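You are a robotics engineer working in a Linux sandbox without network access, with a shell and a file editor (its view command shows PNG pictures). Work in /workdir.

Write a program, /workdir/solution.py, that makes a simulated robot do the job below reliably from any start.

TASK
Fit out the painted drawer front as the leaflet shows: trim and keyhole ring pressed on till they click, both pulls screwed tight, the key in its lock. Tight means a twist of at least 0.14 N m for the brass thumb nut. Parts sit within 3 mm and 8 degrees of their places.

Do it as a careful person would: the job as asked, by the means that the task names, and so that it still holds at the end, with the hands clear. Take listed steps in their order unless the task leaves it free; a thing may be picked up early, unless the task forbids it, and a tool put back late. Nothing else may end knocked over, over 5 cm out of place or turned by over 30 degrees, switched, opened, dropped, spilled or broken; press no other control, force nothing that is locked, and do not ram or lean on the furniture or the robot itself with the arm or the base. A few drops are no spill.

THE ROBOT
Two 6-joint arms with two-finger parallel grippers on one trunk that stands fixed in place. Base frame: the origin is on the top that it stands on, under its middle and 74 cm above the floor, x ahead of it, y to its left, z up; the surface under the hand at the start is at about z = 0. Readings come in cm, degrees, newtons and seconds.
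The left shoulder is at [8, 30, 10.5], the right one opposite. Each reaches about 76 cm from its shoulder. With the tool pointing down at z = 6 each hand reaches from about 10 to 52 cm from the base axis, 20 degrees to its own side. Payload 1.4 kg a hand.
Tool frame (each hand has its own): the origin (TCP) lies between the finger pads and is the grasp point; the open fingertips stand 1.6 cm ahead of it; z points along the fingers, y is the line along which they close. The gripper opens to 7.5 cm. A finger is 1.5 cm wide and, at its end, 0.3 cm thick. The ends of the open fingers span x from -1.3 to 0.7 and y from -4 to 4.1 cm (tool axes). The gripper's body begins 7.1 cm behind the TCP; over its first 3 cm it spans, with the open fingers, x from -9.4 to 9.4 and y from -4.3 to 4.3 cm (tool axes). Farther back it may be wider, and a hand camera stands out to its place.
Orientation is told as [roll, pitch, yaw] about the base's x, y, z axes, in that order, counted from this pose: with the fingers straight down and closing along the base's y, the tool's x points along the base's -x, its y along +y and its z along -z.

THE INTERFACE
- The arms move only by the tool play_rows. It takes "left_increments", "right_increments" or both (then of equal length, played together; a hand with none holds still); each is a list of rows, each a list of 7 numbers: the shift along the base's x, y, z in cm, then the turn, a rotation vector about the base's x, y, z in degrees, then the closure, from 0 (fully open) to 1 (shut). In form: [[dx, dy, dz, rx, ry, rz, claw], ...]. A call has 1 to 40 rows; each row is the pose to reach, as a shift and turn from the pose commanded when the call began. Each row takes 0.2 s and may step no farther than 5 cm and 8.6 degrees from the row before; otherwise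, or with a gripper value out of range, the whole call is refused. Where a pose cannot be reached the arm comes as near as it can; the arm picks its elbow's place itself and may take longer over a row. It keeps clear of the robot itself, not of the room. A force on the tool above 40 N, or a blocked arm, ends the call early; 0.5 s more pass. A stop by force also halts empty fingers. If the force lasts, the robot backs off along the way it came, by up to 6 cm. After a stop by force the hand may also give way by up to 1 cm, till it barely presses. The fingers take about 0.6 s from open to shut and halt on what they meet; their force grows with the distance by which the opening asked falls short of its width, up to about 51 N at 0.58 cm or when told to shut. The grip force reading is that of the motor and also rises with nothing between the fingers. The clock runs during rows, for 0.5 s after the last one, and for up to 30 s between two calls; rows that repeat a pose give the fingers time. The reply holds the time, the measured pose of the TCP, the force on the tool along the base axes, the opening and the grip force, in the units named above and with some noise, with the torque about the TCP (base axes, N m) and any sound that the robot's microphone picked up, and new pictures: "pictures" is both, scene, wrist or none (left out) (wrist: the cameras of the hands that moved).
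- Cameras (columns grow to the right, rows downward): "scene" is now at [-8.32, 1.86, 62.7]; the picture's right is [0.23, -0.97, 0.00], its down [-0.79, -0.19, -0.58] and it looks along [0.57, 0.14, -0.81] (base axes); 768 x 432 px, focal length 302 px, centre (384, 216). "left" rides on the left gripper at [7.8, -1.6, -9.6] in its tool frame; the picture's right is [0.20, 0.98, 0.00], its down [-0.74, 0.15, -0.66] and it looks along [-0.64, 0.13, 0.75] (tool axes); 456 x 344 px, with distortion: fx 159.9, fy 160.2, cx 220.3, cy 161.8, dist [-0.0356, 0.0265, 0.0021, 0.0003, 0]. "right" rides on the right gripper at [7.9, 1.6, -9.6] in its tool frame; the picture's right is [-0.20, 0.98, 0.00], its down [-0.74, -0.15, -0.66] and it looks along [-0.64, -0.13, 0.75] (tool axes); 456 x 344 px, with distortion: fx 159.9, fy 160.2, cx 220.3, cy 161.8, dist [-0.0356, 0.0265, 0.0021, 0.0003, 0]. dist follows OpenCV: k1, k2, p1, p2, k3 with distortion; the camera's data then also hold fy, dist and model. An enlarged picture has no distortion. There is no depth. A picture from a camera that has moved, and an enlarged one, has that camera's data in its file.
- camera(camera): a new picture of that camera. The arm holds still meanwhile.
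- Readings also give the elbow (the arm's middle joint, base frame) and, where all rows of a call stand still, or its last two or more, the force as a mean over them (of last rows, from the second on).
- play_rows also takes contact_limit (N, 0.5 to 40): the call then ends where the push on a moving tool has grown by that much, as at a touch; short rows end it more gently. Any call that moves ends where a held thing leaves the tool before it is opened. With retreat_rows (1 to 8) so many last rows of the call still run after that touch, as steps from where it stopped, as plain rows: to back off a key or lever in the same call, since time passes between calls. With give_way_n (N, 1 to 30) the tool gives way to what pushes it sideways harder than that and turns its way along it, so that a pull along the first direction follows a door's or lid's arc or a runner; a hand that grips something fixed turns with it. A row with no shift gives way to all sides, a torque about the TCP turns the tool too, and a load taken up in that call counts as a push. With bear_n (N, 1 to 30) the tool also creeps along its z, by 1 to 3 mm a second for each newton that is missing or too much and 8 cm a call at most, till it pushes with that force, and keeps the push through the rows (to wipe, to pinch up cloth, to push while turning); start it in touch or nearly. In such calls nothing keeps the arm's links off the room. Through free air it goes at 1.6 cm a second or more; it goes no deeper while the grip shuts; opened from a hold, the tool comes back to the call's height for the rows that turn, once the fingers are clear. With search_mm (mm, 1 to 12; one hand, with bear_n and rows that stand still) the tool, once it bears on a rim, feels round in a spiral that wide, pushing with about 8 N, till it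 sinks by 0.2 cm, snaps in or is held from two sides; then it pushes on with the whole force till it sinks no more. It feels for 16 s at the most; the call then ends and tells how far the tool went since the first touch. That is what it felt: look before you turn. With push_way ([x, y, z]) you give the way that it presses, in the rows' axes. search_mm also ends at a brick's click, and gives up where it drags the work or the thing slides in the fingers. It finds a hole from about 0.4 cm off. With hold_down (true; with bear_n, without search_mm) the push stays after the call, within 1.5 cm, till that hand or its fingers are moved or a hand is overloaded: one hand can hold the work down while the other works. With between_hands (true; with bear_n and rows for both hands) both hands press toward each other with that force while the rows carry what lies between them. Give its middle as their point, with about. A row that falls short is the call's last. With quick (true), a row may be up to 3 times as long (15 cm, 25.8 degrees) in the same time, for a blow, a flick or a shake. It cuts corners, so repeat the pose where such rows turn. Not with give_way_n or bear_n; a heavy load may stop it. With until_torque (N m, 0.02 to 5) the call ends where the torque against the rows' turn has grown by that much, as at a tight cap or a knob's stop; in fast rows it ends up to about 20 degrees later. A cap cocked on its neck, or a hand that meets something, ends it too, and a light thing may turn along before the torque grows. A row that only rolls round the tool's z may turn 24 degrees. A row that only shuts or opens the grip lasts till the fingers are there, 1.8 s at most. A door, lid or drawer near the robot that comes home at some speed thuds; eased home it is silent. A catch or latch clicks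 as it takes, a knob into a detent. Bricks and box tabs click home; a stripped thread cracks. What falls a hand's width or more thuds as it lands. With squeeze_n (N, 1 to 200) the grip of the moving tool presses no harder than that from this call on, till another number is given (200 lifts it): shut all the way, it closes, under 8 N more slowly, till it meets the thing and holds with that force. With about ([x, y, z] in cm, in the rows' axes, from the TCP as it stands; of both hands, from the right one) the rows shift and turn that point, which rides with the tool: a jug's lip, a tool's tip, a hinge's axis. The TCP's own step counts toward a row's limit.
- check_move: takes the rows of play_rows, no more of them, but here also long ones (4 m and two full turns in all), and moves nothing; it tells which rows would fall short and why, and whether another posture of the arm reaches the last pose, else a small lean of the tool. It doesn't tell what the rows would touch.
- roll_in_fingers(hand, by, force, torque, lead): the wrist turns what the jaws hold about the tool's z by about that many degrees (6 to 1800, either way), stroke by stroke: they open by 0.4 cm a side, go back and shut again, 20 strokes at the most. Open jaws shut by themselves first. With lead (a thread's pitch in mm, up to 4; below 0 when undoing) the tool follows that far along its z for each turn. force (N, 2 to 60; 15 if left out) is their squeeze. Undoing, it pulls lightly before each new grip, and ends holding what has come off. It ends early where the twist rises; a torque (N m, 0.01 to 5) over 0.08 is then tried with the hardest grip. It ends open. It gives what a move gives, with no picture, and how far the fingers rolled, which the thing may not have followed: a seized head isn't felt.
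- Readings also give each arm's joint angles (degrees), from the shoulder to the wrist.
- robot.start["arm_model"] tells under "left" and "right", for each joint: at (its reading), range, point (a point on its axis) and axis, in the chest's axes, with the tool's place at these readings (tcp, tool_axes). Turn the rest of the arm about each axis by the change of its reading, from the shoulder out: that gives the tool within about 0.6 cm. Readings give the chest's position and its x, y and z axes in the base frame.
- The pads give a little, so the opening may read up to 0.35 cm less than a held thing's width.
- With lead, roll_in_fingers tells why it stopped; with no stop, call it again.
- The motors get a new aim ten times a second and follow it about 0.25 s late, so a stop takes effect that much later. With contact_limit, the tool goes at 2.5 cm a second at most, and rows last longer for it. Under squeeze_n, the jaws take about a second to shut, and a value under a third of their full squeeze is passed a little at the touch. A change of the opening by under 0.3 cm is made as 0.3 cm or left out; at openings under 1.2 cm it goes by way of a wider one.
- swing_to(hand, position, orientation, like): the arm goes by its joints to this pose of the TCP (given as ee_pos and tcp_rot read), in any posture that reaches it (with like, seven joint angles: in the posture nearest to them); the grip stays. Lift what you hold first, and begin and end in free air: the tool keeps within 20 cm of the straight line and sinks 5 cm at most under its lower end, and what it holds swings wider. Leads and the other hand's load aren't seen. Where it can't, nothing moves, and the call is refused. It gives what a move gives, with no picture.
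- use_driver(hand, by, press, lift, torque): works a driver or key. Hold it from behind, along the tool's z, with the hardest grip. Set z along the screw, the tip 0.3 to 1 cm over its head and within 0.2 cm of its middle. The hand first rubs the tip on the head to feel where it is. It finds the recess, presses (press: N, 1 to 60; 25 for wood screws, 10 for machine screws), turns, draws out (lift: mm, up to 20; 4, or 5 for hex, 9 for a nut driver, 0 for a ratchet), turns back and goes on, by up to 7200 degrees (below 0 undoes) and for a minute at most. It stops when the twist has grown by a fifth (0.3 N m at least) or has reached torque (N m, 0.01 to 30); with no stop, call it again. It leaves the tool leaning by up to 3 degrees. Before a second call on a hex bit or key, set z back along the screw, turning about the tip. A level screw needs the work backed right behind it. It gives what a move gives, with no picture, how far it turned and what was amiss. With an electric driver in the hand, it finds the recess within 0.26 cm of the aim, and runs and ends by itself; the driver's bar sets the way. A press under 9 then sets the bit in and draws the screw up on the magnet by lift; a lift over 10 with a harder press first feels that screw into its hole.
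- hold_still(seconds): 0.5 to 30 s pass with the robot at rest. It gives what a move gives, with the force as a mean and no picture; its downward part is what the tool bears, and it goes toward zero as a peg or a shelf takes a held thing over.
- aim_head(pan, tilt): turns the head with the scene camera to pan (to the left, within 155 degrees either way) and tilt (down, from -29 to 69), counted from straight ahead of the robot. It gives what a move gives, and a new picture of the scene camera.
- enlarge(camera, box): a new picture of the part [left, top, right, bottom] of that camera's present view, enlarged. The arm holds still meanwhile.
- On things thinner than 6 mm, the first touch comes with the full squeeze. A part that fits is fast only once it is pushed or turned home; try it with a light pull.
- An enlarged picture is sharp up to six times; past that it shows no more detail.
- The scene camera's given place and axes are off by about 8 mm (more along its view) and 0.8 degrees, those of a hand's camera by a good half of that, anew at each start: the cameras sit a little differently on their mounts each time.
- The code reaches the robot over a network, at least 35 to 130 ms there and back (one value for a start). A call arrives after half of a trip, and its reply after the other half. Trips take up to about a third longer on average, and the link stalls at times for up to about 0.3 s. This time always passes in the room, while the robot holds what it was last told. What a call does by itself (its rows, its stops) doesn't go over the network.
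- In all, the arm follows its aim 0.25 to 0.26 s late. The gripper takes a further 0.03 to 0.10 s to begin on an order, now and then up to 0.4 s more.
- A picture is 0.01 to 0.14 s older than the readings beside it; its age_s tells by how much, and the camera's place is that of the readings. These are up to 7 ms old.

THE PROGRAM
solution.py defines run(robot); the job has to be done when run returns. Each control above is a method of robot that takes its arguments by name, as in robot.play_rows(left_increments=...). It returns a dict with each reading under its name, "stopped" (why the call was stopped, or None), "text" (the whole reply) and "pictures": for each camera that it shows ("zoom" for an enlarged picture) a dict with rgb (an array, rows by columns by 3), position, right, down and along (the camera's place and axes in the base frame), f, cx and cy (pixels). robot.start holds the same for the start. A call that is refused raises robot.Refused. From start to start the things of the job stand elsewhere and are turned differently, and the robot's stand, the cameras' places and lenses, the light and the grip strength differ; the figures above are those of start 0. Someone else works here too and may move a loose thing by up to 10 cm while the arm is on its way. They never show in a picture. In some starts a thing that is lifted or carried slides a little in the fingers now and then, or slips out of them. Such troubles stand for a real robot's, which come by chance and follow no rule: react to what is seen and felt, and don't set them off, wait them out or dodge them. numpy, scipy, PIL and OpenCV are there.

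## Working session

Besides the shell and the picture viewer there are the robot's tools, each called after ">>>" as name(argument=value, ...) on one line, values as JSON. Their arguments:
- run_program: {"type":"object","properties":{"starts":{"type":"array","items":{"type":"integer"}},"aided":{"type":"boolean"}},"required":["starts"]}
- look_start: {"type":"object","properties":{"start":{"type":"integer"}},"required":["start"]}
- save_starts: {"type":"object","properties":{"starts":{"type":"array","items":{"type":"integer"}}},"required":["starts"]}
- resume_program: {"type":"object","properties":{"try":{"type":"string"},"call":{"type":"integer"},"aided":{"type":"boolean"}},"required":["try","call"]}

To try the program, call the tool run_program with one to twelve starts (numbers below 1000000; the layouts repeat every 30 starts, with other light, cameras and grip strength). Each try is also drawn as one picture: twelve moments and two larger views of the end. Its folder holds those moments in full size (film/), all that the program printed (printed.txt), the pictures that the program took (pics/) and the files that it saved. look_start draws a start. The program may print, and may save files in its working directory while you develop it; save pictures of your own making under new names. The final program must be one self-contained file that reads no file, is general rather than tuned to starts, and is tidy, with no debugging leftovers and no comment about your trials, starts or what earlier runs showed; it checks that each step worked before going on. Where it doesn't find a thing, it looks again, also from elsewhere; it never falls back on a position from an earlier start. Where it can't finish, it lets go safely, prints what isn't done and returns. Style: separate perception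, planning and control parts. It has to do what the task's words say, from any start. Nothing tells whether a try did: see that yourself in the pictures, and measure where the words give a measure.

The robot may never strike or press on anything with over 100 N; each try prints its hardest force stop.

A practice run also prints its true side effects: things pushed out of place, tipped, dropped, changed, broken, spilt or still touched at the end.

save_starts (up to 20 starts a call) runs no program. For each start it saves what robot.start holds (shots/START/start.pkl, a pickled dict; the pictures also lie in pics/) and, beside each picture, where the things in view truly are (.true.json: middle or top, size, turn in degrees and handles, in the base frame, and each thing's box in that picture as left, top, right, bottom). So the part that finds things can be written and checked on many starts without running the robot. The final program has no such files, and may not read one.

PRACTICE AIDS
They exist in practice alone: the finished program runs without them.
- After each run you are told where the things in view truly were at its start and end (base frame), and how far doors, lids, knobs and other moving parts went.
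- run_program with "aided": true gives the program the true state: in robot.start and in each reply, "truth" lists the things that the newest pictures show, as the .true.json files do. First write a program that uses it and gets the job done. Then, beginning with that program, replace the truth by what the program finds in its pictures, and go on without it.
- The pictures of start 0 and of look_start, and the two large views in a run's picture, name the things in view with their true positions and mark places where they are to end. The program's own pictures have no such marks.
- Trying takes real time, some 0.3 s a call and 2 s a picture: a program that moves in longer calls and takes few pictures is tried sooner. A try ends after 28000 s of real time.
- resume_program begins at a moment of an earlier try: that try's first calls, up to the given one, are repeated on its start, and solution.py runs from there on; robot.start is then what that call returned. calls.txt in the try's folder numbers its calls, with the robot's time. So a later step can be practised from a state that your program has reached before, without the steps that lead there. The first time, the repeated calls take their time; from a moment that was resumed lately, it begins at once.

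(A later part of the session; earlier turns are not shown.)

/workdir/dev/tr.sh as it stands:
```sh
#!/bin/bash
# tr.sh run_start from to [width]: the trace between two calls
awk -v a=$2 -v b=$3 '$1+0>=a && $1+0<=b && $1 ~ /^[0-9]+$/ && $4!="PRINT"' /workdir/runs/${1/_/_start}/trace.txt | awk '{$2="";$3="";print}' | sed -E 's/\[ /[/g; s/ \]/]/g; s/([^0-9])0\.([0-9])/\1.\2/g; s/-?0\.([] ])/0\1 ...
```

```bash
cd /workdir && dev/tr.sh 023_5 95 222 150 | head -130
```

```text
95 travel right [-3.97 -31.3 17.39] y-44 l25 miss [-.36 .2 -.07] 4s
96 travel left [-12.97 -4.07 7.31] y-90 l40 miss [.05 .09 .21] 8s
97 look loc[.03 -.13 -.25 .25 -.77 -.09] m.87
101 survey:
101 ===== keyhole ring cpu 21 rss 219
101 plan keyhole ring [20.52 38.51 -1.98] y-139 t1 q.95 left cost 4.9 take [20.25 38.83 -.19] y-49 l22 -> seat [.4 0 0] y-75 t0 [.28 .43 1.78] y-75 l2
102 travel left [20.24 38.61 4.76] y-49 l22 miss [-.14 -.2 -.16] 6s
104 measure loc[.01 -.12 .06 .08 -.2 -.26] m.93 -> keyhole ring [20.3 38.43 -1.97] y-140 t1 q.92 d [-.22 -.08 .01 -.56 -1.36 -.76]
104 plan keyhole ring [20.3 38.43 -1.97] y-140 t1 q.92 left cost 3.0 take [19.99 38.77 -.2] y-50 l23 -> seat [.4 0 0] y-75 t0 [.28 .43 1.78] y-75 l22 
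107 measure loc[.02 -.04 .12 .13 -.14 .09] m.89 -> keyhole ring [20.27 38.44 -1.94] y-48 t1 q.91 d [-.03 0 .03 .02 .04 1.87]
108 descend True miss [.01 -.04 .11] F[.7 -.5 .3] M[0 .01 -.02] gap4.0 g.0 s[0 0 0]
109 set_gap .00 [19.96 38.71 -.01] y-49 l24 F[-1.5 -.7 -.7] M[.03 -.02 -.02] gap2.46 g54.0 s[.01 .02 -.04]
112 watch loc[.02 -.07 .03 .03 -.12 -.1] m.96 dH [.02 -.02 .02 -.31 .39 .01] m.98/.00/.00
113 travel left [.5 .48 5.3] y-76 l23 miss [.16 -.05 .72] 4s
115 watch loc[-.08 .09 -.11 .31 .17 -.1] m.91 dH [0 -.01 -.01 .16 -.19 -.02] m.98/.00/.00 err [.17 .24 3.3 .32 -.43 -.33]
118 watch loc[.06 .05 -.08 .18 -.01 .13] m.89 dH [0 -.02 0 -.7 .06 0] m.96/.00/.00 err [.1 .19 .8 -.01 .11 .44]
121 watch loc[.02 .01 .01 0 .02 .04] m.90 dH [0 .01 0 .08 .04 0] m.97/.00/.00 err [-.02 0 1. -.09 .04 .11]
122 sink [.06 -.14 .8 -.5 -.1 .13] F[1.2 -.3 2.2] M[.02 .04 0] gap2.46 g53.7 s[-.04 .07 -.57]
123 wriggle [-.04 0 -.01 -.52 -.38 .07] F[.8 -1.2 3.7] M[.04 0 .03] gap2.46 g53.7 s[-.01 .07 -1.16]
125 watch loc[0 -.01 .05 -.04 -.03 .03] m.89 dH [0 0 0 .3 -.03 -.02] m.97/.00/.00 err [.02 -.09 .8 -.68 -.58 .13]
126 FEEL [-.31 .12 -.36 -11.2 -6.08 .99] F[1.8 -1.6 7.3] M[-.04 -.06 .01] gap2.46 g53.8 s[0 0 -1.04] {'stopped': None}
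128 watch loc[.25 -.17 .28 -.49 -.36 .3] m.91 dH [-.04 .15 0 10.85 3.74 .81] m.39/.97/.00 err [.15 -.31 .85 -1.37 -3.5 1.9]
128 heed [.06 -.12 -.05 0 0 0]
132 watch loc[-.33 -.02 -.05 .31 .18 -.29] m.87 dH [-.01 -.04 .16 -5.65 -2.43 .02] m.91/.00/.00 err [-1.82 2.22 -.01 -.12 .07 -1.11]
135 watch loc[-.17 .01 -.05 .17 .2 -.16] m.88 dH [.01 -.03 -.02 -.49 -.08 -.01] m.91/.00/.00 err [-1.17 1.48 .07 3.4 2.72 -.45]
138 watch loc[-.09 .03 -.07 .12 .22 -.06] m.88 dH [-.01 .01 -.01 -.1 -.01 .06] m.92/.00/.00 err [-1.17 1.48 .07 3.37 2.8 -.15]
141 watch loc[-.12 .08 -.02 .17 .12 -.1] m.88 dH [-.01 .03 .02 -.86 -.4 .04] m.92/.00/.00 err [-1.14 1.48 .05 2.78 2.2 -.13]
144 watch loc[-.12 .06 -.03 .14 .14 -.13] m.87 dH [.01 -.03 -.02 -.23 -.04 .01] m.92/.00/.00 err [-1.14 1.48 .06 3.46 2.44 -.07]
147 watch loc[-.04 .02 -.01 .05 .08 -.03] m.88 dH [-.03 .08 .06 .22 -.11 -.3] m.56/.89/.00 err [-1.16 1.56 .11 3.82 2.15 -.39]
150 watch loc[-.13 .07 -.05 .2 .18 -.11] m.88 dH [.01 -.04 -.04 -.37 -.1 .02] m.89/.00/.00 err [-1.16 1.52 .09 3.74 2.43 -.16]
153 watch loc[-.06 .04 -.01 .11 .08 -.07] m.87 dH [0 -.02 0 -.41 -.15 .02] m.91/.00/.00 err [-1.15 1.48 .07 3.38 2.32 -.07]
153 SETBACK the keyhole ring can't be lined up with its place
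153 BACK OFF left F[-8.5 11.6 5.3] M[.22 .1 0] gap2.46 g53.5 s[.03 -.07 .03]
155 travel left [26.72 31.4 9.72] y-56 l53 miss [6.42 -7.7 6.72] 5s
157 watch loc[.06 -.04 .12 .01 -.28 -.15] m.95 dH [-.16 .19 -.11 10.96 12.26 2.42] m.30/.80/.00 err [7.42 -7.65 10.25 -1.16 -12.61 2.42]
161 set_gap 3.26 [19.64 38.9 .06] y-49 l43 F[-.5 .2 -.6] M[.05 -.01 -.03] gap3.24 g.2 s[.09 .14 -.01]
162 plan keyhole ring [20.27 38.44 -2.] y-48 t0 q1.00 left cost 2.8 take [19.97 38.77 -.22] y-48 l22 -> seat [.4 0 0] y-75 t0 [.28 .43 1.78] y-75 l22 
163 travel left [20.14 38.74 5.27] y-49 l23 miss [.11 0 .52] 2s
165 measure loc[.08 .16 .11 -.04 -.35 .1] m.92 -> keyhole ring [20.38 38.48 -1.96] y-48 t1 q.91 d [.11 .04 .04 .02 -.62 .01]
165 plan keyhole ring [20.38 38.48 -1.96] y-48 t1 q.91 left cost 2.9 take [20.07 38.81 -.18] y-49 l23 -> seat [.4 0 0] y-75 t0 [.28 .43 1.78] y-75 l22
168 measure loc[-.05 .09 .13 .06 .01 .13] m.90 -> keyhole ring [20.3 38.51 -1.87] y-50 t0 q.90 d [-.08 .03 .09 .02 .2 -1.45]
169 descend True miss [.11 0 -.08] F[.6 -.5 .1] M[-.03 .04 -.02] gap3.96 g.1 s[0 0 0]
170 set_gap .00 [19.92 38.65 -.22] y-50 l22 F[0 0 1.3] M[.01 .03 0] gap2.46 g53.5 s[.18 .2 .04]
173 watch loc[.02 -.09 -.04 .13 -.11 -.1] m.94 dH [.02 -.03 .05 -.21 .48 -.01] m.99/.00/.00
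174 travel left [.26 .34 4.93] y-76 l23 miss [.01 -.07 .63] 4s
176 watch loc[-.15 .11 -.14 .4 .04 0] m.91 dH [.01 0 -.02 .04 -.11 0] m.99/.00/.00 err [-.15 .18 3.17 .24 -.1 -.36]
179 watch loc[-.11 .03 -.12 .13 .17 -.13] m.88 dH [0 0 0 -.35 -.09 .01] m.97/.00/.00 err [-.08 0 .8 .36 .24 -.08]
182 watch loc[-.04 -.02 .01 -.01 -.04 .05] m.89 dH [0 -.02 .01 .08 .05 .01] m.98/.00/.00 err [-.11 .04 .9 .32 .19 -.03]
185 watch loc[-.02 -.02 -.01 -.05 .02 -.06] m.88 dH [.01 .01 0 -.03 -.04 .03] m.96/.00/.00 err [-.04 -.01 1.08 -.06 -.01 -.02]
186 sink [.03 -.16 .79 -.75 -.24 .04] F[.5 -2.1 1.2] M[.07 .04 0] gap2.46 g53.7 s[-.1 0 -.5]
187 wriggle [.19 -.33 -.01 -.89 -.51 -.12] F[-.2 -1.8 2.1] M[.05 .02 .01] gap2.46 g54.1 s[-.28 .33 -1.09]
189 watch loc[-.03 .01 .04 .01 -.01 .07] m.89 dH [0 0 0 .32 .08 -.04] m.97/.00/.00 err [.19 -.42 .82 -1.25 -.69 -.07]
190 FEEL [-.23 -.14 -.12 -10.84 -6.33 .95] F[1.4 -3. 8.] M[.02 .05 -.04] gap2.46 g54.2 s[0 0 -1.14] {'stopped': None}
192 watch loc[.28 .01 .25 -.39 -.34 .36] m.90 dH [-.01 .07 .02 3.98 1.04 .35] m.94/.00/.00 err [.39 -.71 1.04 -8.31 -6.42 1.35]
192 heed [.28 -.57 -.24 0 0 0]
196 watch loc[-.21 -.06 -.08 .23 -.04 -.14] m.87 dH [-.14 .28 .43 -3.47 -1.19 -.05] m.95/.00/.00 err [-2.17 2.27 .08 2.03 1.61 -1.44]
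199 watch loc[-.14 -.02 -.06 .12 .14 -.14] m.90 dH [-.08 .2 .15 .81 .31 -.11] m.59/.92/.00 err [-1.2 1.64 .22 4.63 2.99 -.07]
202 watch loc[-.1 .06 -.07 .24 .15 -.06] m.89 dH [0 .01 0 .04 .03 .01] m.91/.00/.00 err [-1.2 1.64 .23 3.88 2.71 .04]
205 watch loc[-.09 .07 0 .09 .18 -.06] m.89 dH [-.01 .02 -.02 -.22 -.1 -.01] m.91/.00/.00 err [-1.17 1.6 .21 3.57 2.59 -.03]
208 watch loc[-.11 .09 -.06 .24 .18 -.13] m.90 dH [0 0 .01 .1 0 .02] m.91/.00/.00 err [-1.19 1.64 .25 4.37 2.9 -.03]
211 watch loc[-.14 .08 0 .14 .27 -.11] m.88 dH [0 0 .01 -.09 -.09 -.02] m.91/.00/.00 err [-1.18 1.64 .22 3.55 2.47 -.21]
214 watch loc[-.13 .06 -.02 .18 .14 -.13] m.90 dH [0 0 -.01 -.01 .13 .01] m.92/.00/.00 err [-1.18 1.65 .24 4.2 2.82 -.38]
217 watch loc[-.09 .05 .01 .16 .08 -.1] m.89 dH [0 0 .01 -1.12 -.46 .03] m.93/.00/.00 err [-1.17 1.63 .21 2.91 1.89 -.28]
217 SETBACK the keyhole ring can't be lined up with its place
217 BACK OFF left F[-9.7 13.5 8.2] M[.3 .04 .09] gap2.46 g54.4 s[.01 -.11 .02]
218 HEARD None 3 (left hand): the arm was blocked; the commanded pose is now the measured one
218 SETBACK 3 (left hand): the arm was blocked; the commanded pose is now the measured one
218 BACK OFF left F[.2 .1 .4] M[.02 .01 -.02] gap2.46 g54.3 s[0 0 0]
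219 set_gap 3.38 [-.84 1.78 1.93] y-74 l18 F[1.3 -.1 .8] M[0 0 .01] gap3.45 g.1 s[-.73 .88 -.21]
221 travel left [-3.99 66.82 17.27] y40 l23 miss [.27 -.02 .02] 8s
221 plan keyhole ring [-1.65 2.53 .3] y-76 t8 q1.00 right cost 2.6 take [-1.6 2.5 2.03] y-60 l1 -> seat [.4 0 0] y30 t0 [.24 -.09 1.72] y30 l8 .1s
222 travel right [-1.36 2.65 7.29] y-60 l1 miss [.13 .1 .28] 4s
```

```bash
cd /workdir && cat dev/harness.py | head -150; cat dev/pics.py
```

```text
"""Tracing, checkpoints and replay for development runs. install(globals(), ...) wraps the program."""
import pickle, time, sys, io, os, traceback, resource, functools, glob
import numpy as np, cv2
np.set_printoptions(precision=2,suppress=True,linewidth=200)
class Rec:
    def __init__(s,robot,n=0):
        s.r=robot; s.start=robot.start; s.Refused=robot.Refused; s.n=n; s.f=open('log.pkl','wb'); s.t=robot.start.get('t',0); s.deadline=1e99
        pickle.dump((0,'start',{},robot.start),s.f)
    def __getattr__(s,name):
        f=getattr(s.r,name)
        def g(**k):
            t=time.time(); s.n+=1
            if t>s.deadline: raise Done
            try: o=f(**k)
            except s.Refused as e:
                pickle.dump((s.n,name,k,{'refused':str(e)}),s.f); raise
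            c={a:b for a,b in o.items() if a!='text'}; c['_wall']=time.time()-t
            c['pictures']={a:{x:y for x,y in b.items() if x!='rgb'} for a,b in o.get('pictures',{}).items()}
            pickle.dump((s.n,name,k,c),s.f); s.f.flush(); s.t=o.get('t',s.t)
            return o
        return g
def read_log(folder):
    out=[]
    with open(folder+'/log.pkl','rb') as f:
        while True:
            try: out.append(pickle.load(f))
            except Exception: return out
@functools.lru_cache(None)
def picture_files(folder):
    L=read_log(folder); calls=[e[0] for e in L[1:] if e[3].get('pictures')]
    files=sorted((f for f in glob.glob(folder+'/pics/*.png') if not os.path.basename(f).startswith('000')),key=lambda f:int(os.path.basename(f).split('_')[0]))
    return dict(zip(calls[::-1],files[::-1])) if len(files)>len(calls)+3 else dict(zip(calls,files))
def registry(G):
    R={'KEY_IN_HOLDER':G['KEY_IN_HOLDER']}
    for k in G['LEAFLET_ORDER']:
        R['kind '+k.name]=k
        for i,s in enumerate(k.seats): R[f'seat {k.name} {i}']=s
    for n,v in G.items():
        if isinstance(v,type) and v.__module__==G['Job'].__module__: R['class '+n]=v
    return R
def freeze(G,job,path):
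    R={id(v):n for n,v in registry(G).items()}; R[id(job.head.link.robot)]='robot'; R[id(job.bench.made)]='made'
    def enc(o,memo):
        if id(o) in R: return ('ref',R[id(o)])
        if id(o) in memo: return ('old',memo[id(o)])
        if id(type(o)) in R:
            memo[id(o)]=i=len(memo); return ('obj',i,R[id(type(o))],{k:enc(v,memo) for k,v in vars(o).items() if k not in('smooth','widened')})
        if isinstance(o,dict) and 'text' not in o: return ('dict',{k:enc(v,memo) for k,v in o.items()})
        if isinstance(o,list): return ('list',[enc(v,memo) for v in o])
        return ('raw',o)
    pickle.dump(enc(job,{}),open(path,'wb'))
def thaw(G,path,robot):
    R=registry(G); R['robot']=robot; R['made']={}; memo={}
    def dec(e):
        if e[0]=='ref': return R[e[1]]
        if e[0]=='old': return memo[e[1]]
        if e[0]=='obj':
            o=memo[e[1]]=object.__new__(R[e[2]]); o.__dict__.update({k:dec(v) for k,v in e[3].items()})
            if e[2]=='class Relief': o.widened={}
            return o
        if e[0]=='dict': return {k:dec(v) for k,v in e[1].items()}
        if e[0]=='list': return [dec(v) for v in e[1]]
        return e[1]
    return dec(pickle.load(open(path,'rb')))
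def trace(G,rec,out,checkpoints=True):
    t0=time.time(); sb=G['step_between']; last={}
    def say(*a): print(f'{rec.n:4d} {rec.t:6.0f} {time.time()-t0:5.0f}',*a,file=out,flush=True)
    def P(T): return f"{T[:3,3]} y{G['yaw_of'](T):.0f} t{G['tilt_of'](T):.0f}"
    def tool(T): return f"{T[:3,3]} y{G['yaw_of'](T@G['make_pose'](G['FINGERS_DOWN'])):.0f} l{180-G['tilt_of'](T):.0f}"
    def part(p): return f'{p.kind.name} {P(p.pose)} q{p.quality:.2f}'
    def wrap(cls,name,after=None,before=None):
        owner=G[cls] if cls else None; f=getattr(owner,name) if cls else G[name]
        @functools.wraps(f)
        def g(*a,**k):
            b=before(*a,**k) if before else None
            r=f(*a,**k)
            if after: after(r,b,*a,**k)
            return r
        setattr(owner,name,g) if cls else G.__setitem__(name,g)
    def F(arm): return f"F{np.array(arm.read('contact_force'))} M{np.array(arm.read('moment'))} gap{arm.gap()} g{arm.read('grasp_force')} s{arm.strain()}"
    wrap(None,'fit_shape',lambda r,b,*a,**k: last.update(fit=r))
    wrap('Head','find_kit',lambda r,b,s: say('kit',P(r),'m%.2f'%last['fit'].match))
    wrap('Head','overview',lambda r,b,*a: say('overview m%.2f'%last['fit'].match,r[1].size))
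    wrap(None,'find_leaflet',lambda r,b,v: say('leaflet',P(r)))
    wrap(None,'survey',lambda r,b,bench,*a,**k: say('survey:',*['\n       '+part(p) for p in bench.loose() if p not in b],'\n       lost:',[p.kind.name for p in b if p not in bench.parts],'known',len(bench.loose())),lambda bench,*a,**k: list(bench.parts))
    wrap('Arm','calibrate',lambda r,b,s,*a: say('calibrate',s.side,s.mount[:3,3],'m%.2f'%last['fit'].match))
    wrap('Arm','sighting',lambda r,b,*a: last.setdefault('ms',[]).append('%.2f'%r.match))
    wrap('ArmErrors','loosen',None,lambda s: say('  LOOSEN'))
    wrap('Arm','locate',lambda r,b,s,*a: last.update(loc=f"loc{sb(b,s.pose())} m"+'/'.join(last.pop('ms'))+('' if r else ' LOST')),lambda s,*a: s.pose())
    wrap('Hand','look',lambda r,b,s,points=None: points is None and say('  look',last['loc']))
    wrap('Hand','measure',lambda r,b,s,p: say('  measure',last['loc'],'->',part(r[0]),'d',sb(p.pose,r[0].pose)))
    wrap('Hand','watch',lambda r,b,s,goal=None: say('  watch',last['loc'],'dH',sb(s.arm.pose()@b,s.held_pose()),'m%.2f/%.2f/%.2f'%(last['grip1'],last.pop('grip5',0),last.pop('grip10',0)),*(['err',sb(goal,s.held_pose())] if goal is not None else [])),lambda s,*a: s.grip)
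    wrap('Hand','travel',lambda r,b,s,q: say(' travel',s.arm.side,tool(s.arm.pose()),'miss',sb(s.arm.errors.true_pose(q),s.arm.pose())[:3],'%.0fs'%(rec.t-b)),lambda *a: rec.t)
    wrap('Job','plan',lambda m,b,s,p: say('plan',part(p),m.side,'cost %.1f'%m.cost+(' aside %.2f'%m.aside if m.aside else ''),'take',tool(m.tool()),'->','seat' if m.seat is not None else 'STOP',P(m.goal),tool(m.goal@m.grasp),'%.1fs'%(time.process_time()-b)),lambda *a: time.process_time())
    wrap('Job','search_near',None,lambda s,p: say('search_near',p))
    wrap('Arm','set_gap',lambda r,b,s,g: say('  set_gap %.2f'%g,tool(s.pose()),F(s)))
    wrap('Arm','feel_for_hole',lambda r,b,s: say('  FEEL',sb(b,s.pose()),F(s),{k:v for k,v in s.link.readings.items() if not k.startswith(('left','right','chest','head','t','pic'))}),lambda s: s.pose())
    wrap('Arm','press',lambda r,b,s,f: say('  press',f,'clicked',s.link.clicked,sb(b,s.pose())[:3],F(s)),lambda s,f: s.pose())
    wrap('Fitter','sink',lambda r,b,s,d: say('  sink',sb(s.goal,s.hand.held_pose()),F(s.arm)))
    wrap('Arm','descend',lambda r,b,s,T: say('  descend',r,'miss',sb(T,s.pose())[:3],F(s)))
    wrap('Fitter','take_over',None,lambda s: say('TAKE OVER')); wrap('NutTurner','take_over',None,lambda s: say('TAKE OVER'))
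    wrap('Arm','wriggle',lambda r,b,s,d: say('  wriggle',sb(b,s.pose()),F(s)),lambda s,d: s.pose())
    wrap('Arm','rub',lambda r,b,s,f: say('  rub',r,'calls',rec.n-b[1],sb(b[0],s.pose()),F(s)),lambda s,f: (s.pose(),rec.n))
    wrap('Arm','is_kept_from',lambda r,b,s,T,o: say('  kept_from',r,s.side,tool(T)))
    wrap('Hand','drag',lambda r,b,s,p,m: say('DRAGGED',tool(s.arm.pose())))
    wrap('Fitter','press_again',None,lambda *a: say('PRESS AGAIN'))
    wrap('Hand','back_off',None,lambda s: say('BACK OFF',s.arm.side,F(s.arm)))
    wrap('Arm','roll',lambda r,b,s,poses,o,**k: say('  roll',len(poses),'%.1f'%o,k,'miss',sb(poses[-1],s.pose()),F(s),r and 'STOPPED '+r[:60]))
    wrap('Arm','follow',lambda r,b,s,poses: say('  follow %.0f'%sb(poses[0],poses[-1])[5],sb(b,s.pose()),F(s)),lambda s,*a: s.pose())
    wrap('NutTurner','tighten',lambda r,b,s: say('  tighten',r,'idle %.2f'%s.idle,'span',s.span))
    wrap('Hand','fit_grip',lambda r,b,s,v,g,l,t: last.update({f'grip{t}':r.match}))
    wrap('Fitter','heed_touch',lambda r,b,s: say('  heed',sb(b,s.hand.held_pose())),lambda s: s.hand.held_pose())
    wrap('NutTurner','height',lambda r,b,s: say('  height %.3f'%r,'m%.2f'%last['fit'].match,last['loc']))
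    def heard(r,b,s,control,**k):
        if r.get('heard') or r.get('stopped'): say('   HEARD',r.get('heard'),(r.get('stopped') or '')[:150])
    wrap('Link','call',heard)
    def begin(job,kind):
        say('=====',kind.name,'cpu %.0f rss %.0f'%(time.process_time(),resource.getrusage(0).ru_maxrss/1e3))
        if checkpoints: freeze(G,job,f'job_{rec.n}.pkl')
    wrap('Job','fit_one',None,begin)
    init=G['Setback'].__init__
    def raised(s,*a): init(s,*a); say('SETBACK',*a)
    G['Setback'].__init__=raised
    return say
def install(G,resume=None,steps=None,quiet=True,only=None,wall=None):
    real=G['run']
    def run(robot):
        cv2.setNumThreads(1)
        rec=Rec(robot,resume[1] if resume else 0); out=open('trace.txt','w'); say=trace(G,rec,out); count=[0]
        if quiet: G['print']=lambda *a: (say('PRINT',*a), count.__setitem__(0,count[0]+1) if a[0].startswith('Setback') else print(*a))
        if steps:
            f=G['Job'].fit_one; done=[0]
            def limited(s,k):
                if done[0]>=steps: raise G['Unfinished']('the trial ends here')
                done[0]+=1; f(s,k)
            G['Job'].fit_one=limited
        t0=time.time()
        if wall:
            rec.deadline=t0+wall+420
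            f2=G['Job'].carry
            def timed(s,k):
                if time.time()-t0>wall: raise G['Unfinished']('the trial ends here')
                return f2(s,k)
            G['Job'].carry=timed
        start=int(os.getcwd().split('start')[-1].split('_')[0]) if only else 0
        if only and start in only:
            K=dict(zip('LSRlrgPBNK',G['LEAFLET_ORDER']))
            search=G['Finder'].search; now=['']
            G['Finder'].search=lambda s,kinds,*a: search(s,[G['KEY']] if now[0]=='K' and len(kinds)>1 else kinds,*a)
            def some(job):
from harness import picture_files
import sys,cv2,numpy as np,glob
# pics.py run_start width cols call call ...
r=sys.argv[1].replace('_','_start'); w=int(sys.argv[2]); cols=int(sys.argv[3]); ims=[]
for c in sys.argv[4:]:
    rr=r
    if ':' in c: rr,c=c.split(':'); rr=rr.replace('_','_start')
    im=cv2.imread(picture_files(f'/workdir/runs/{rr}')[int(c)]); im=cv2.resize(im,(w,int(w*.755)),interpolation=cv2.INTER_AREA)
    cv2.putText(im,c,(4,16),0,.55,(255,255,255),2); ims.append(im)
while len(ims)%cols: ims.append(0*ims[0])
cv2.imwrite('/workdir/pics/o.png',np.vstack([np.hstack(ims[i:i+cols]) for i in range(0,len(ims),cols)]))
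```

```bash
cd /workdir && cat dev/rows.py; python3 dev/rows.py 023_5 121 137 | cut -c1-260
```

```text
import sys; sys.path.insert(0,'/workdir/dev')
from harness import *
# rows.py run_start from to: commanded last row and readings of each move
L=read_log('/workdir/runs/'+sys.argv[1].replace('_','_start')); a,b=map(int,sys.argv[2:4]); prev={}
for n,name,k,o in L[1:]:
    if name!='play_rows': continue
    side='left' if 'left_increments' in k else 'right'; R=np.array(k[side+'_increments'])
    if 'refused' in o: continue
    p=np.array(o[side+'_ee_pos']); d=p-prev.get(side,p); prev[side]=p
    if a<=n<=b: print(n,side[0],len(R),'cmd',R[-1,:6].round(2),'moved',d.round(2),'at',p,'F',o[side+'_contact_force'],(o['stopped'] or '')[:30])
122 l 4 cmd [ 0.   0.  -0.8  0.   0.   0. ] moved [ 0.04 -0.07 -0.23] at [ 29.04 -17.91   6.83] F [1.2, -0.3, 2.2] 
123 l 12 cmd [ 0.  -0.  -0.6  0.   0.   0. ] moved [-0.03  0.   -0.01] at [ 29.01 -17.91   6.82] F [0.8, -1.2, 3.7] 
126 l 4 cmd [0. 0. 0. 0. 0. 0.] moved [-0.31  0.18 -0.35] at [ 28.7  -17.73   6.47] F [1.8, -1.6, 7.3] 
129 l 1 cmd [0.   0.06 1.01 0.   0.   0.  ] moved [-0.48  0.66 -0.07] at [ 28.22 -17.07   6.4 ] F [1.1, 0.2, 4.6] 
130 l 6 cmd [ 0.44 -0.2   0.46 -0.33  2.31 -0.91] moved [-0.89  1.76 -0.68] at [ 27.33 -15.31   5.72] F [-0.9, 0.9, 6.0] 
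133 l 8 cmd [ 1.84 -2.21  1.17  0.12 -0.07  1.11] moved [ 0.79 -0.85  0.17] at [ 28.12 -16.16   5.89] F [-0.5, -0.4, 7.1] 
136 l 7 cmd [ 1.1  -1.36  1.08 -3.41 -2.75  0.51] moved [ 0.11 -0.03  0.08] at [ 28.23 -16.19   5.97] F [-0.8, -0.1, 5.4] 
```

```bash
cd /workdir && cat src/p50_kinematics.py src/p55_errors.py src/p65_link.py
```

```text
# ======================================================================================
# Planning: the arms' kinematics
# ======================================================================================

JOINTS = [0, 1, 3, 4, 5, 6]
JOINT_MARGIN = np.array([5, 5, 8, 3, 5, 4])
PARKED = np.array([-45.0, -10, 95, 70, 90, 0])
LIMB_RADIUS = 4.5


def signed_angle(axis, source, target):
    """The turn about the axis that takes the source direction nearest to the target; rows broadcast."""
    sine = (np.cross(source, target) * axis).sum(axis=-1)
    cosine = (source * target).sum(axis=-1) - (source * axis).sum(axis=-1) * (target * axis).sum(axis=-1)
    return np.degrees(np.arctan2(sine, cosine))


def turned(vectors, axis, angle):
    """The vectors turned about the axis; rows broadcast."""
    angle = np.radians(np.asarray(angle))[..., None]
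    along = axis * (vectors * axis).sum(axis=-1, keepdims=True)
    return along + (vectors - along) * np.cos(angle) + np.cross(axis, vectors) * np.sin(angle)


class Linkage:
    """One arm's six joints in the kit frame: a swivel, three parallel hinges, a wrist yaw and a roll."""

    def __init__(self, model, chest):
        self.rest = np.array(model["at"])[JOINTS]
        self.limits = np.array(model["range"])[JOINTS]
        self.points = apply(chest, np.array(model["point"])[JOINTS])
        self.axes = np.array([unit(axis) for axis in np.array(model["axis"])[JOINTS]]) @ chest[:3, :3].T
        self.tool = chest @ make_pose(Rotation.from_matrix(np.transpose(model["tool_axes"])).as_matrix(), model["tcp"])
        self.wrist = self.points[4] + self.axes[4] * ((self.points[5] - self.points[4]) @ self.axes[4])

    def chain(self, angles):
        """The tool's pose, and a point on and the direction of each joint's axis."""
        link, points, axes = np.eye(4), [], []
        for point, axis, change in zip(self.points, self.axes, angles - self.rest):
            points.append(apply(link, point))
            axes.append(link[:3, :3] @ axis)
            turn = rotation(axis * change)
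            link = link @ make_pose(turn, point - turn @ point)
        return link @ self.tool, np.array(points), np.array(axes)

    def pose(self, angles):
        return self.chain(angles)[0]

    def solve(self, poses):
        """The elbow-up joint angles for each pose; not a number where the arm is too short."""
        change = np.asarray(poses) @ inverse(self.tool)
        swivel, hinge, yaw, roll = self.axes[[0, 1, 4, 5]]
        foot, shoulder, elbow, cuff = self.points[:4]
        wrist = change[..., :3, :3] @ self.wrist + change[..., :3, 3] - foot
        first = signed_angle(swivel, np.cross(hinge, Z_AXIS), wrist)
        wrist, roll_now, yaw_now = (turned(v, swivel, -first) for v in (wrist, change[..., :3, :3] @ roll,
                                                                        change[..., :3, :3] @ yaw))
        pitch = signed_angle(hinge, np.cross(hinge, roll), np.cross(hinge, roll_now))
        span = wrist + foot - turned(self.wrist - cuff, hinge, pitch) - shoulder
        upper, lower = elbow - shoulder, cuff - elbow
        lengths = np.linalg.norm([upper, lower], axis=1)
        cosine = ((span ** 2).sum(axis=-1) - lengths @ lengths) / (2 * lengths.prod())
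        third = np.degrees(np.arccos(np.where(np.abs(cosine) < 1, cosine, np.nan))) - signed_angle(hinge, upper, lower)
        second = signed_angle(hinge, upper + turned(lower, hinge, third), span)
        yaw_axis = turned(yaw, hinge, pitch)
        fifth = signed_angle(yaw_axis, turned(roll, hinge, pitch), roll_now)
        sixth = signed_angle(roll_now, yaw_axis, yaw_now)
        angles = self.rest + np.stack([first, second, third, pitch - second - third, fifth, sixth], axis=-1)
        middle = self.limits.mean(axis=1)
        return (angles - middle + 180) % 360 - 180 + middle

    def slack(self, angles):
        """How many degrees the angles keep from the nearest limit; below zero where they can't be taken."""
        room = np.minimum(angles - self.limits[:, 0], self.limits[:, 1] - angles) - JOINT_MARGIN
        return np.nan_to_num(room, nan=-180).min(axis=-1)

    def limbs(self, angles):
        """The arm from its foot to its camera, as a list of (start, end, radius)."""
        tool, points, _ = self.chain(angles)
        nodes = [points[0] - 7 * Z_AXIS, points[0] + 7 * Z_AXIS, *points[2:4], *apply(tool, [(-4.4, 0, -11), (6, 0, -9.5)])]
        return [(start, end, LIMB_RADIUS) for start, end in zip(nodes, nodes[1:])]

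    def upper_arms(self, angles):
        """The shoulder and the elbow at each set of angles."""
        foot, shoulder, elbow = self.points[:3]
        change = angles - self.rest
        elbow = shoulder + turned(elbow - shoulder, self.axes[1], change[..., 1])
        return [foot + turned(point - foot, self.axes[0], change[..., 0]) for point in (shoulder, elbow)]


class ArmErrors:
    """A Kalman filter for where the tool truly is, given what the motors read.

    Its state holds the arm's footing (shift and turn), and each joint's offset, sag under its load, and play.
    """
    PLAY = np.array([0.25, 0.2, 0.2, 0.3, 0.4, 0.5])
    PLAY_TRAVEL = 25.0
    USUAL_LOADS = np.array([1, 90, 45, 10, 8, 8])
    JITTER = np.diag([0.02] * 3 + [0.06] * 3) ** 2
    LOOSENING = np.diag([0.6, 0.6, 0.3] + [0] * 3 + [0.5] * 6 + [0] * 12) ** 2

    def __init__(self, linkage, angles):
        self.linkage, self.angles = linkage, angles
        self.state = np.zeros(24)
        self.covariance = np.diag(np.r_[1.0, 1.0, 0.5, 0.4, 0.4, 1.0, [1.5] * 6, [1.2] * 6, self.PLAY] ** 2)

    def loads(self, angles):
        tool, points, axes = self.linkage.chain(angles)
        masses = [(2, 1.5, points[2]), (3, 1.0, points[3]), (6, 0.8, apply(tool, (-3.5, 0, -10)))]
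        torques = sum(mass * (np.arange(6) < joints) * (np.cross(place - points, -Z_AXIS) * axes).sum(axis=1)
                      for joints, mass, place in masses)
        return torques / self.USUAL_LOADS

    def footing(self):
        foot = make_pose(position=self.linkage.points[0])
        return nudged(foot, self.state[:6]) @ inverse(foot)

    def slips(self, angles):
        """By how much the joints truly stand off these readings."""
        offsets, sags, play = self.state[6:].reshape(3, 6)
        return offsets + sags * self.loads(angles) + play

    def true_pose(self, angles):
        return self.footing() @ self.linkage.pose(angles + self.slips(angles))

    def correction(self, angles):
        """The motion that takes the pose read at these angles to the true one."""
        return self.true_pose(angles) @ inverse(self.linkage.pose(angles))

    def angles_for(self, poses):
        """Roughly the angles to be read when the tool truly has each of the poses."""
        return self.linkage.solve(inverse(self.footing()) @ poses) - self.slips(self.angles)

    def reading_for(self, pose):
        """The pose to be read when the tool truly has this one."""
        reading = pose
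        for _ in range(3):
            angles = self.linkage.solve(reading)
            reading = inverse(self.correction(self.angles if np.isnan(angles).any() else angles)) @ pose
        return reading

    def follow(self, angles):
        """The play of the joints is the less known the farther they have moved."""
        kept = np.r_[np.ones(18), np.full(6, np.exp(-np.linalg.norm(angles - self.angles) / self.PLAY_TRAVEL))]
        self.angles, self.state = angles, self.state * kept
        self.covariance = self.covariance * np.outer(kept, kept) + np.diag((1 - kept ** 2) * np.tile(self.PLAY, 4) ** 2)

    def slopes(self):
        tool, points, axes = self.linkage.chain(self.angles)
        joints = np.vstack([np.radians(np.cross(axes, tool[:3, 3] - points)).T, axes.T])
        return np.hstack([carried_to(tool[:3, 3] - points[0]), joints, joints * self.loads(self.angles), joints])

    def doubt(self, loosened=False):
        """The covariance of the tool's pose."""
        slopes = self.slopes()
        return slopes @ (self.covariance + loosened * self.LOOSENING) @ slopes.T + self.JITTER

    def loosen(self):
        """Gives up much of what has been learnt, after a sighting that doesn't agree with it."""
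        self.covariance = self.covariance + self.LOOSENING

    def learn(self, step, covariance):
        """Takes in a sighting that has moved the believed pose by the step and narrowed its doubt to the covariance."""
        doubt = self.doubt()
        gain = self.covariance @ self.slopes().T @ np.linalg.inv(doubt)
        self.state = self.state + gain @ step
        self.covariance = self.covariance - gain @ (doubt - covariance) @ gain.T


# ======================================================================================
# Control: the robot's cameras and arms
# ======================================================================================

class Setback(Exception):
    """A step hasn't worked, but may be tried again."""


class Unfinished(Exception):
    """A step can't be done."""


@contextlib.contextmanager
def setback_noted():
    try:
        yield
    except Setback as setback:
        print(f"Setback: {setback}")


def camera_pose(picture):
    axes = np.transpose([picture["right"], picture["down"], picture["along"]])
    return make_pose(Rotation.from_matrix(axes).as_matrix(), picture["position"])


def view_of(picture, pose):
    return View(picture["rgb"], picture["f"], (picture["cx"], picture["cy"]), pose)


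class Link:
    """The robot's controls, its latest readings, and whether the last part pressed on has clicked."""

    def __init__(self, robot):
        self.robot, self.start, self.readings = robot, robot.start, robot.start
        self.base = np.eye(4)
        self.clicked = False

    def call(self, control, **arguments):
        try:
            reply = getattr(self.robot, control)(**arguments)
        except self.robot.Refused as refusal:
            raise Setback(f"the robot refused {control}: {refusal}") from refusal
        if "left_ee_pos" in reply:
            self.readings = reply
        for sound in re.findall("snap|click|pop", reply.get("heard") or ""):
            self.clicked = sound != "pop"
        return reply

    def picture(self, camera, low, high):
        return self.call("enlarge", camera=camera, box=[round(float(value)) for value in (*low, *high)])["pictures"]["zoom"]

    def mosaic(self, camera, lens, low, high, zoom):
        """A window of the view `lens`, put together from enlarged pictures."""
        tile = lens.size / zoom
        counts = np.ceil((high - low) / tile - 0.05).astype(int)
        lasts = np.maximum(high - tile, 0)
        focal, centre = zoom * lens.focal, zoom * (lens.centre - low)
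        rgb = np.zeros((*(zoom * (high - low))[::-1], 3), np.uint8)
        covered = np.zeros(rgb.shape[:2], np.uint8)
        for corner in itertools.product(*map(np.linspace, np.minimum(low, lasts), lasts, counts)):
            picture = self.picture(camera, corner, corner + tile)
            scale = focal / picture["f"]
            warp = np.c_[scale * np.eye(2), centre - 0.5 - scale * (np.array([picture["cx"], picture["cy"]]) - 0.5)]
            inside = cv2.warpAffine(np.ones(picture["rgb"].shape[:2], np.uint8), warp, covered.shape[::-1])
            pixels = cv2.warpAffine(picture["rgb"], warp, covered.shape[::-1], flags=cv2.INTER_CUBIC, borderMode=cv2.BORDER_REPLICATE)
            fresh = (inside > 0) | (cv2.dilate(inside, np.ones((25, 25))) > covered)
            rgb[fresh] = pixels[fresh]
            covered |= inside
        return View(rgb, focal, centre, lens.pose)


class Head:
    TILT = 56

    def __init__(self, link):
        self.link = link

    def aim(self, pan):
        picture = self.link.call("aim_head", pan=float(pan), tilt=self.TILT)["pictures"]["scene"]
        return view_of(picture, self.link.base @ camera_pose(picture))

    def find_kit(self):
        """The kit's pose in the base frame."""
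        picture = self.link.start["pictures"]["scene"]
        fits = []
        for view in itertools.chain([view_of(picture, camera_pose(picture))], map(self.aim, (0, 30, -30, 60, -60))):
            fits.append(find_kit(view))
            if fits[-1].match > 0.6:
                break
        best = max(fits, key=lambda fit: fit.match)
        if best.match < 0.35:
            raise Setback("the drawer front isn't in sight")
        return flat_pose(*best.pose[:2, 3], -TABLE_LEVEL, yaw_of(best.pose))

    def overview(self, scenery, robot):
        """A wide view and an enlarged one of the kit and the table round it, in the kit frame."""
        x, y, _ = inverse(self.link.base)[:3, 3]
        lens = self.aim(np.degrees(np.arctan2(y, x + 8)))
        view = self.link.mosaic("scene", lens, *lens.window(at_height(rectangle(26, 52, (6, 0)), TABLE_LEVEL), 0), 3)
        for coarse in (view.halved(), view):
            fit = fit_shape([coarse], scenery, np.eye(4), spread(0.8, 0.8), 14, in_front=robot, enough=0.6)
            lens.pose = view.pose = inverse(fit.pose) @ view.pose
        return lens, view
```

```bash
cd /workdir && for r in 021 022 023; do for d in runs/${r}_start*; do awk -v d=${d##*/} '/=====/{k=$5" "$6} /set_gap 0.00/{l=$0} /FEEL/{ $2="";$3=""; print d,k,substr($0,1,120)}' $d/trace.txt; done; done | sed -E 's/\[ +/[/g; s/ +/ /g; s/M\[.*//' | head -70
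```

```text
021_start12 keyhole ring 527 FEEL [0.08 -0.03 -0.06 -0.03 -0.19 -0.82] F[-1.3 0.5 9.6] 
021_start4 keyhole ring 74 FEEL [0.03 -0.13 -0.09 1.09 2.35 -0.63] F[-0.5 2.1 7.1] 
023_start10 keyhole ring 79 FEEL [-0. -0.06 0.01 -0.05 0.84 -0.44] F[-0.3 2. 6.2] 
023_start4 keyhole ring 56 FEEL [-0.04 -0.11 -0.09 0.87 2.42 -0.48] F[-2.4 1.2 6.8] 
023_start5 keyhole ring 126 FEEL [-0.31 0.12 -0.36 -11.2 -6.08 0.99] F[1.8 -1.6 7.3] 
023_start5 keyhole ring 190 FEEL [-0.23 -0.14 -0.12 -10.84 -6.33 0.95] F[1.4 -3. 8. ] 
023_start5 keyhole ring 245 FEEL [-0.01 -0.05 0.02 0.33 0.54 -0.48] F[-0.4 -2.5 8.4] 
023_start5 keyhole ring 262 FEEL [-0. -0.05 0.01 0.19 0.71 -0.33] F[1.4 2. 9.4] 
023_start5 keyhole ring 285 FEEL [-0.02 -0.02 0.01 0.06 0.84 -0.66] F[0.1 0.2 9.4] 
023_start5 keyhole ring 299 FEEL [0.03 -0.02 0.01 0.05 0.72 -0.3 ] F[-1.4 -1.4 6.5] 
023_start5 keyhole ring 319 FEEL [-0.01 0.01 -0.04 0.43 0.89 -0.58] F[-0.3 0.2 10.2] 
023_start5 keyhole ring 333 FEEL [0.01 -0.01 0.01 0.18 0.76 -0.48] F[-0.5 -0.2 10. ] 
023_start5 keyhole ring 353 FEEL [-0. -0.02 0.01 0.18 0.88 -0.44] F[-2.2 -2.3 8.5] awk: fatal: cannot open file `runs/022_start12/trace.txt' for reading: No such file or directory
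```

```bash
cd /workdir && dev/tr.sh 023_4 45 75 150; echo; dev/tr.sh 023_10 68 95 150; echo;  dev/tr.sh 023_5 224 300 150
```

```text
45 watch loc[.42 .35 -.02 .56 -.27 -.2] m.90 dH [.01 .01 .04 .13 -.07 .06] m.94/.00/.00 err [.47 .31 2.51 .38 .11 -.16]
48 watch loc[.02 .01 .03 .2 -.11 -.01] m.91 dH [0 -.01 -.03 -.12 -.01 -.06] m.98/.00/.00 err [.03 -.08 1.29 -.02 -.25 -.02]
51 watch loc[-.02 -.05 0 -.06 -.08 -.12] m.93 dH [-.02 0 .01 0 -.17 .01] m.98/.00/.00 err [-.01 -.07 1.17 -.09 -.54 -.02]
52 sink [-.02 -.1 .77 -.13 -.67 -.03] F[2.7 -.3 5.] M[.01 0 -.01] gap2.43 g56.5 s[-.02 .06 -.6]
53 wriggle [.01 -.02 -.04 -.29 -.64 .03] F[3.3 -.9 8.8] M[.04 .07 0] gap2.43 g57.0 s[-.04 .07 -1.16]
55 watch loc[-.02 .06 .07 .09 .02 .06] m.91 dH [.02 .02 0 .09 .29 .04] m.97/.00/.00 err [.04 -.08 .8 -.25 -.96 .03]
56 FEEL [-.04 -.11 -.09 .87 2.42 -.48] F[-2.4 1.2 6.8] M[.02 -.07 -.03] gap2.43 g57.2 s[0 0 -.97] {'stopped': None}
58 watch loc[-.05 .06 .05 .06 .08 .01] m.90 dH [0 .01 .01 .15 -.17 -.05] m.98/.00/.00 err [-.04 -.06 .8 .73 1.39 -.38]
58 heed [0 0 0 0 0 0]
62 watch loc[.07 -.07 -.07 .01 -.09 -.09] m.91 dH [.02 -.01 -.02 0 .33 0] m.98/.00/.00 err [.84 -.36 .81 -.28 -.52 .08]
65 watch loc[.05 .02 -.02 .03 -.08 -.02] m.91 dH [-.01 .01 .02 0 .03 -.01] m.98/.00/.00 err [.07 .06 .86 -.22 -.11 .07]
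68 watch loc[.03 .05 0 0 -.01 .16] m.91 dH [0 .01 .01 -.03 .1 .05] m.98/.00/.00 err [.02 .06 1.2 -.19 .03 .18]
69 sink [-.02 -.01 .75 -.29 -.19 .16] F[1.1 .2 5.7] M[-.06 0 0] gap2.43 g56.8 s[.03 .06 -.58]
70 wriggle [-.07 .01 -.65 .12 .19 .18] F[.6 -.5 3.9] M[.01 -.02 -.03] gap2.45 g56.6 s[.09 .04 -.53]
72 watch loc[0 .03 .02 .04 .01 -.02] m.92 dH [-.01 -.01 0 .1 .13 -.03] m.93/.00/.00 err [-.05 .02 .14 0 .17 .22]
75 HEARD snap
75 press 31 clicked True [-.05 -.09 -.38] F[4.8 -1.1 20.9] M[.05 -.02 0] gap2.45 g56.9 s[.08 .12 -2.84]

68 watch loc[-.04 -.06 0 .12 -.08 -.17] m.94 dH [-.02 -.02 .02 -.05 .04 -.06] m.98/.00/.00 err [.07 -.12 1.44 -.22 -.44 -.02]
71 watch loc[.02 -.01 -.01 .03 -.07 -.05] m.93 dH [.01 .01 0 -.08 -.06 .06] m.98/.00/.00 err [.07 -.06 1.13 -.34 -.62 0]
74 watch loc[0 .04 0 .07 .02 .01] m.94 dH [.01 .01 -.01 -.02 -.08 .02] m.99/.00/.00 err [0 .06 1.22 .22 -.04 -.2]
75 sink [0 -.01 .71 .06 .02 -.13] F[.5 -1.5 9.1] M[0 0 0] gap2.45 g50.9 s[-.05 -.04 -.55]
76 wriggle [0 .02 -.04 -.57 -.16 .21] F[-.4 -.7 11.9] M[-.02 0 .01] gap2.45 g51.1 s[-.06 -.06 -1.13]
78 watch loc[0 0 .07 -.01 -.04 -.04] m.93 dH [0 -.01 .01 -.17 -.11 -.01] m.98/.00/.00 err [.01 .04 .76 -.68 -.43 -.01]
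79 FEEL [0 -.06 .01 -.05 .84 -.44] F[-.3 2. 6.2] M[-.01 -.02 -.03] gap2.45 g50.4 s[0 0 -.89] {'stopped': None}
81 watch loc[.01 0 0 -.01 0 -.09] m.93 dH [0 0 -.01 -.21 -.19 -.01] m.98/.00/.00 err [.03 .05 .76 -.91 .09 -.61]
81 heed [0 0 0 0 0 0]
85 watch loc[.02 -.01 -.06 0 .01 .15] m.94 dH [0 -.01 -.01 .02 -.03 -.02] m.99/.00/.00 err [.22 0 .92 -.01 .03 .45]
88 watch loc[.01 .02 -.01 0 .04 .08] m.94 dH [0 .01 .01 -.03 0 .05] m.98/.00/.00 err [.06 -.01 1.03 .23 .12 .15]
89 sink [.05 -.1 .3 -.1 .07 .17] F[0 -.4 .4] M[-.02 .02 -.04] gap2.45 g50.4 s[-.05 -.01 -.1]
90 wriggle [-.04 .05 -.23 .22 -.22 0] F[-.1 .2 4.6] M[-.01 -.04 .01] gap2.45 g51.1 s[0 -.05 -.46]
92 watch loc[-.04 0 .02 .04 .05 -.19] m.93 dH [-.02 -.01 .01 .03 -.04 -.05] m.94/.00/.00 err [.01 .02 .1 .18 -.24 -.09]
94 HEARD snap
94 press 31 clicked True [-.08 -.15 -.21] F[1. -.2 15.1] M[-.15 .14 0] gap2.45 g51.2 s[.03 .04 -1.73]

224 measure loc[.06 -.02 .05 .4 -.14 -.11] m.83 -> keyhole ring [-1.04 1.58 .02] y-74 t0 q.97 d [.62 -.95 -.28 -6.75 -5.1 1.34]
224 plan keyhole ring [-1.04 1.58 .02] y-74 t0 q.97 right cost .7 take [-1.07 1.64 1.67] y-59 l0 -> seat [.4 0 0] y30 t0 [.36 -.02 1.65] y30 l0 .1s
227 measure loc[-.02 .1 .01 .15 .04 .18] m.89 -> keyhole ring [-1.03 1.56 -.02] y-58 t1 q.97 d [.01 -.02 -.04 -.06 .01 .9]
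230 descend True miss [.04 -.03 -.07] F[.2 .2 0] M[0 -.02 -.01] gap4.0 g.1 s[0 0 0]
231 set_gap .00 [-1.02 1.6 1.56] y-58 l1 F[-.6 .1 .8] M[.02 .01 -.01] gap2.46 g53.8 s[0 -.01 0]
234 watch loc[.09 .01 0 -.09 -.36 -.1] m.88 dH [-.01 0 -.05 .24 .24 .03] m.95/.00/.00
235 travel right [.48 -.26 4.69] y30 l0 miss [.16 -.2 .3] 4s
237 watch loc[.03 .02 -.01 -.06 0 -.18] m.87 dH [-.01 0 .02 -.09 .29 -.02] m.92/.00/.00 err [.18 -.2 3.07 -.08 .56 -.34]
240 watch loc[-.04 -.03 .03 -.06 .13 -.04] m.86 dH [-.01 -.01 .02 .14 -.16 .02] m.94/.00/.00 err [.01 .06 1.45 .36 -.26 .27]
241 sink [.03 .04 .75 .42 -.26 .28] F[1.3 -.1 4.8] M[-.03 .02 -.01] gap2.46 g53.8 s[-.09 -.05 -.54]
242 wriggle [-.04 -.01 -.01 .3 -.97 .02] F[-.3 -1.2 8.8] M[-.06 0 0] gap2.46 g54.6 s[-.05 -.04 -1.13]
244 watch loc[-.02 .04 .07 .01 -.04 .1] m.89 dH [-.02 0 .02 -.2 .16 .01] m.92/.00/.00 err [.04 .11 .81 .51 -1.15 .42]
245 FEEL [-.01 -.05 .02 .33 .54 -.48] F[-.4 -2.5 8.4] M[-.01 -.01 -.02] gap2.46 g54.1 s[0 0 -1.2] {'stopped': None, 'stops so far': 1}
247 watch loc[-.01 .03 .01 .1 .07 -.1] m.88 dH [.02 0 -.02 .01 -.01 0] m.92/.00/.00 err [.06 .11 .8 .94 -.55 -.2]
247 heed [0 0 0 0 0 0]
251 watch loc[.02 0 -.04 0 .04 -.02] m.87 dH [0 0 -.01 -.03 .12 -.05] m.91/.00/.00 err [.17 .12 .91 -.28 .74 .18]
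254 watch loc[-.02 .02 0 .01 .05 .07] m.88 dH [-.01 0 .02 -.01 .05 .06] m.91/.00/.00 err [-.08 -.01 .98 -.11 .22 .36]
257 watch loc[0 -.01 0 -.03 .03 0] m.87 dH [.01 0 -.01 -.01 -.16 -.02] m.95/.00/.00 err [0 .07 1.21 -.1 .03 .03]
258 sink [.01 .02 .76 .05 -.23 -.02] F[-.8 -.4 5.7] M[.02 .01 0] gap2.46 g53.7 s[-.02 .05 -.55]
259 wriggle [-.02 -.03 -.01 .15 -.93 -.19] F[-.7 -.9 8.9] M[-.01 .02 -.01] gap2.46 g54.3 s[0 .07 -1.14]
261 watch loc[-.03 .05 .04 .01 -.01 .11] m.87 dH [-.01 0 .01 -.02 .09 -.03] m.91/.00/.00 err [.03 .08 .8 .22 -1.13 -.08]
262 FEEL [0 -.05 .01 .19 .71 -.33] F[1.4 2. 9.4] M[-.11 .01 -.01] gap2.46 g53.9 s[0 0 -1.34] {'stopped': None, 'stops so far': 1}
264 watch loc[-.03 -.01 -.01 -.12 .04 -.02] m.88 dH [0 0 0 -.18 .21 .03] m.90/.00/.00 err [.03 .07 .79 .18 -.22 -.39]
264 heed [0 0 0 0 0 0]
268 watch loc[0 .05 -.03 .07 -.01 .02] m.87 dH [.02 0 -.04 .06 -.05 -.02] m.95/.00/.00 err [.37 .16 1.24 -.03 .07 .04]
271 watch loc[-.03 .02 .01 .03 .06 .05] m.87 dH [-.02 -.01 .03 .02 .1 -.03] m.92/.00/.00 err [.1 -.07 .96 -.18 .59 .04]
274 watch loc[.03 -.02 .02 0 -.02 -.11] m.87 dH [.02 -.01 0 .05 -.06 -.04] m.96/.00/.00 err [.25 -.04 1.24 .12 -.37 .03]
277 watch loc[.02 -.05 -.01 -.03 .01 -.08] m.86 dH [-.01 -.01 -.01 -.12 .11 .09] m.93/.00/.00 err [.22 -.06 1.23 -.16 -.01 .07]
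280 watch loc[.02 -.02 -.01 0 -.01 -.02] m.86 dH [0 .01 0 .2 -.06 0] m.94/.00/.00 err [.14 .01 1.15 .02 -.01 .08]
281 sink [.15 .02 .76 .07 -.01 .15] F[2.4 0 8.1] M[.02 .07 .01] gap2.46 g53.6 s[-.02 -.03 -.57]
282 wriggle [-.03 -.06 -.03 .53 -1.19 -.19] F[-1.2 .3 8.7] M[0 .06 0] gap2.46 g54.4 s[.01 .02 -1.14]
284 watch loc[-.04 .06 .06 .01 -.03 .15] m.87 dH [-.02 .01 .02 .03 .02 -.08] m.92/.00/.00 err [.16 .03 .8 .6 -1.25 0]
285 FEEL [-.02 -.02 .01 .06 .84 -.66] F[.1 .2 9.4] M[-.03 .07 -.01] gap2.46 g54.3 s[0 0 -1.34] {'stopped': None, 'stops so far': 1}
287 watch loc[-.02 .02 -.01 .01 .04 -.01] m.86 dH [-.01 -.01 0 -.31 .19 .08] m.91/.00/.00 err [.16 .02 .8 .31 -.27 -.59]
287 heed [0 0 0 0 0 0]
291 watch loc[.03 -.02 -.05 .01 .03 -.12] m.86 dH [.02 0 -.02 .18 -.07 -.02] m.92/.00/.00 err [.16 -.03 1.09 -.05 .27 -.29]
294 watch loc[.01 -.03 .01 -.01 0 -.07] m.88 dH [-.01 0 .02 -.08 .22 0] m.94/.00/.00 err [-.12 .07 1.16 -.05 .27 .16]
295 sink [-.1 .03 .76 .01 .17 .08] F[1.7 1. 6.3] M[0 -.03 -.01] gap2.46 g54.0 s[-.05 .07 -.56]
296 wriggle [-.03 -.03 -.03 .16 -.94 .11] F[-.8 -1.3 8.] M[-.03 -.06 -.02] gap2.46 g54.6 s[-.02 .09 -1.13]
298 watch loc[-.01 .04 .05 .01 -.05 .15] m.88 dH [.01 .01 -.01 .01 -.25 0] m.91/.00/.00 err [-.09 .08 .76 .21 -1.08 .34]
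299 FEEL [.03 -.02 .01 .05 .72 -.3] F[-1.4 -1.4 6.5] M[.06 -.06 .01] gap2.46 g54.1 s[0 0 -.93] {'stopped': None, 'stops so far': 1}
```

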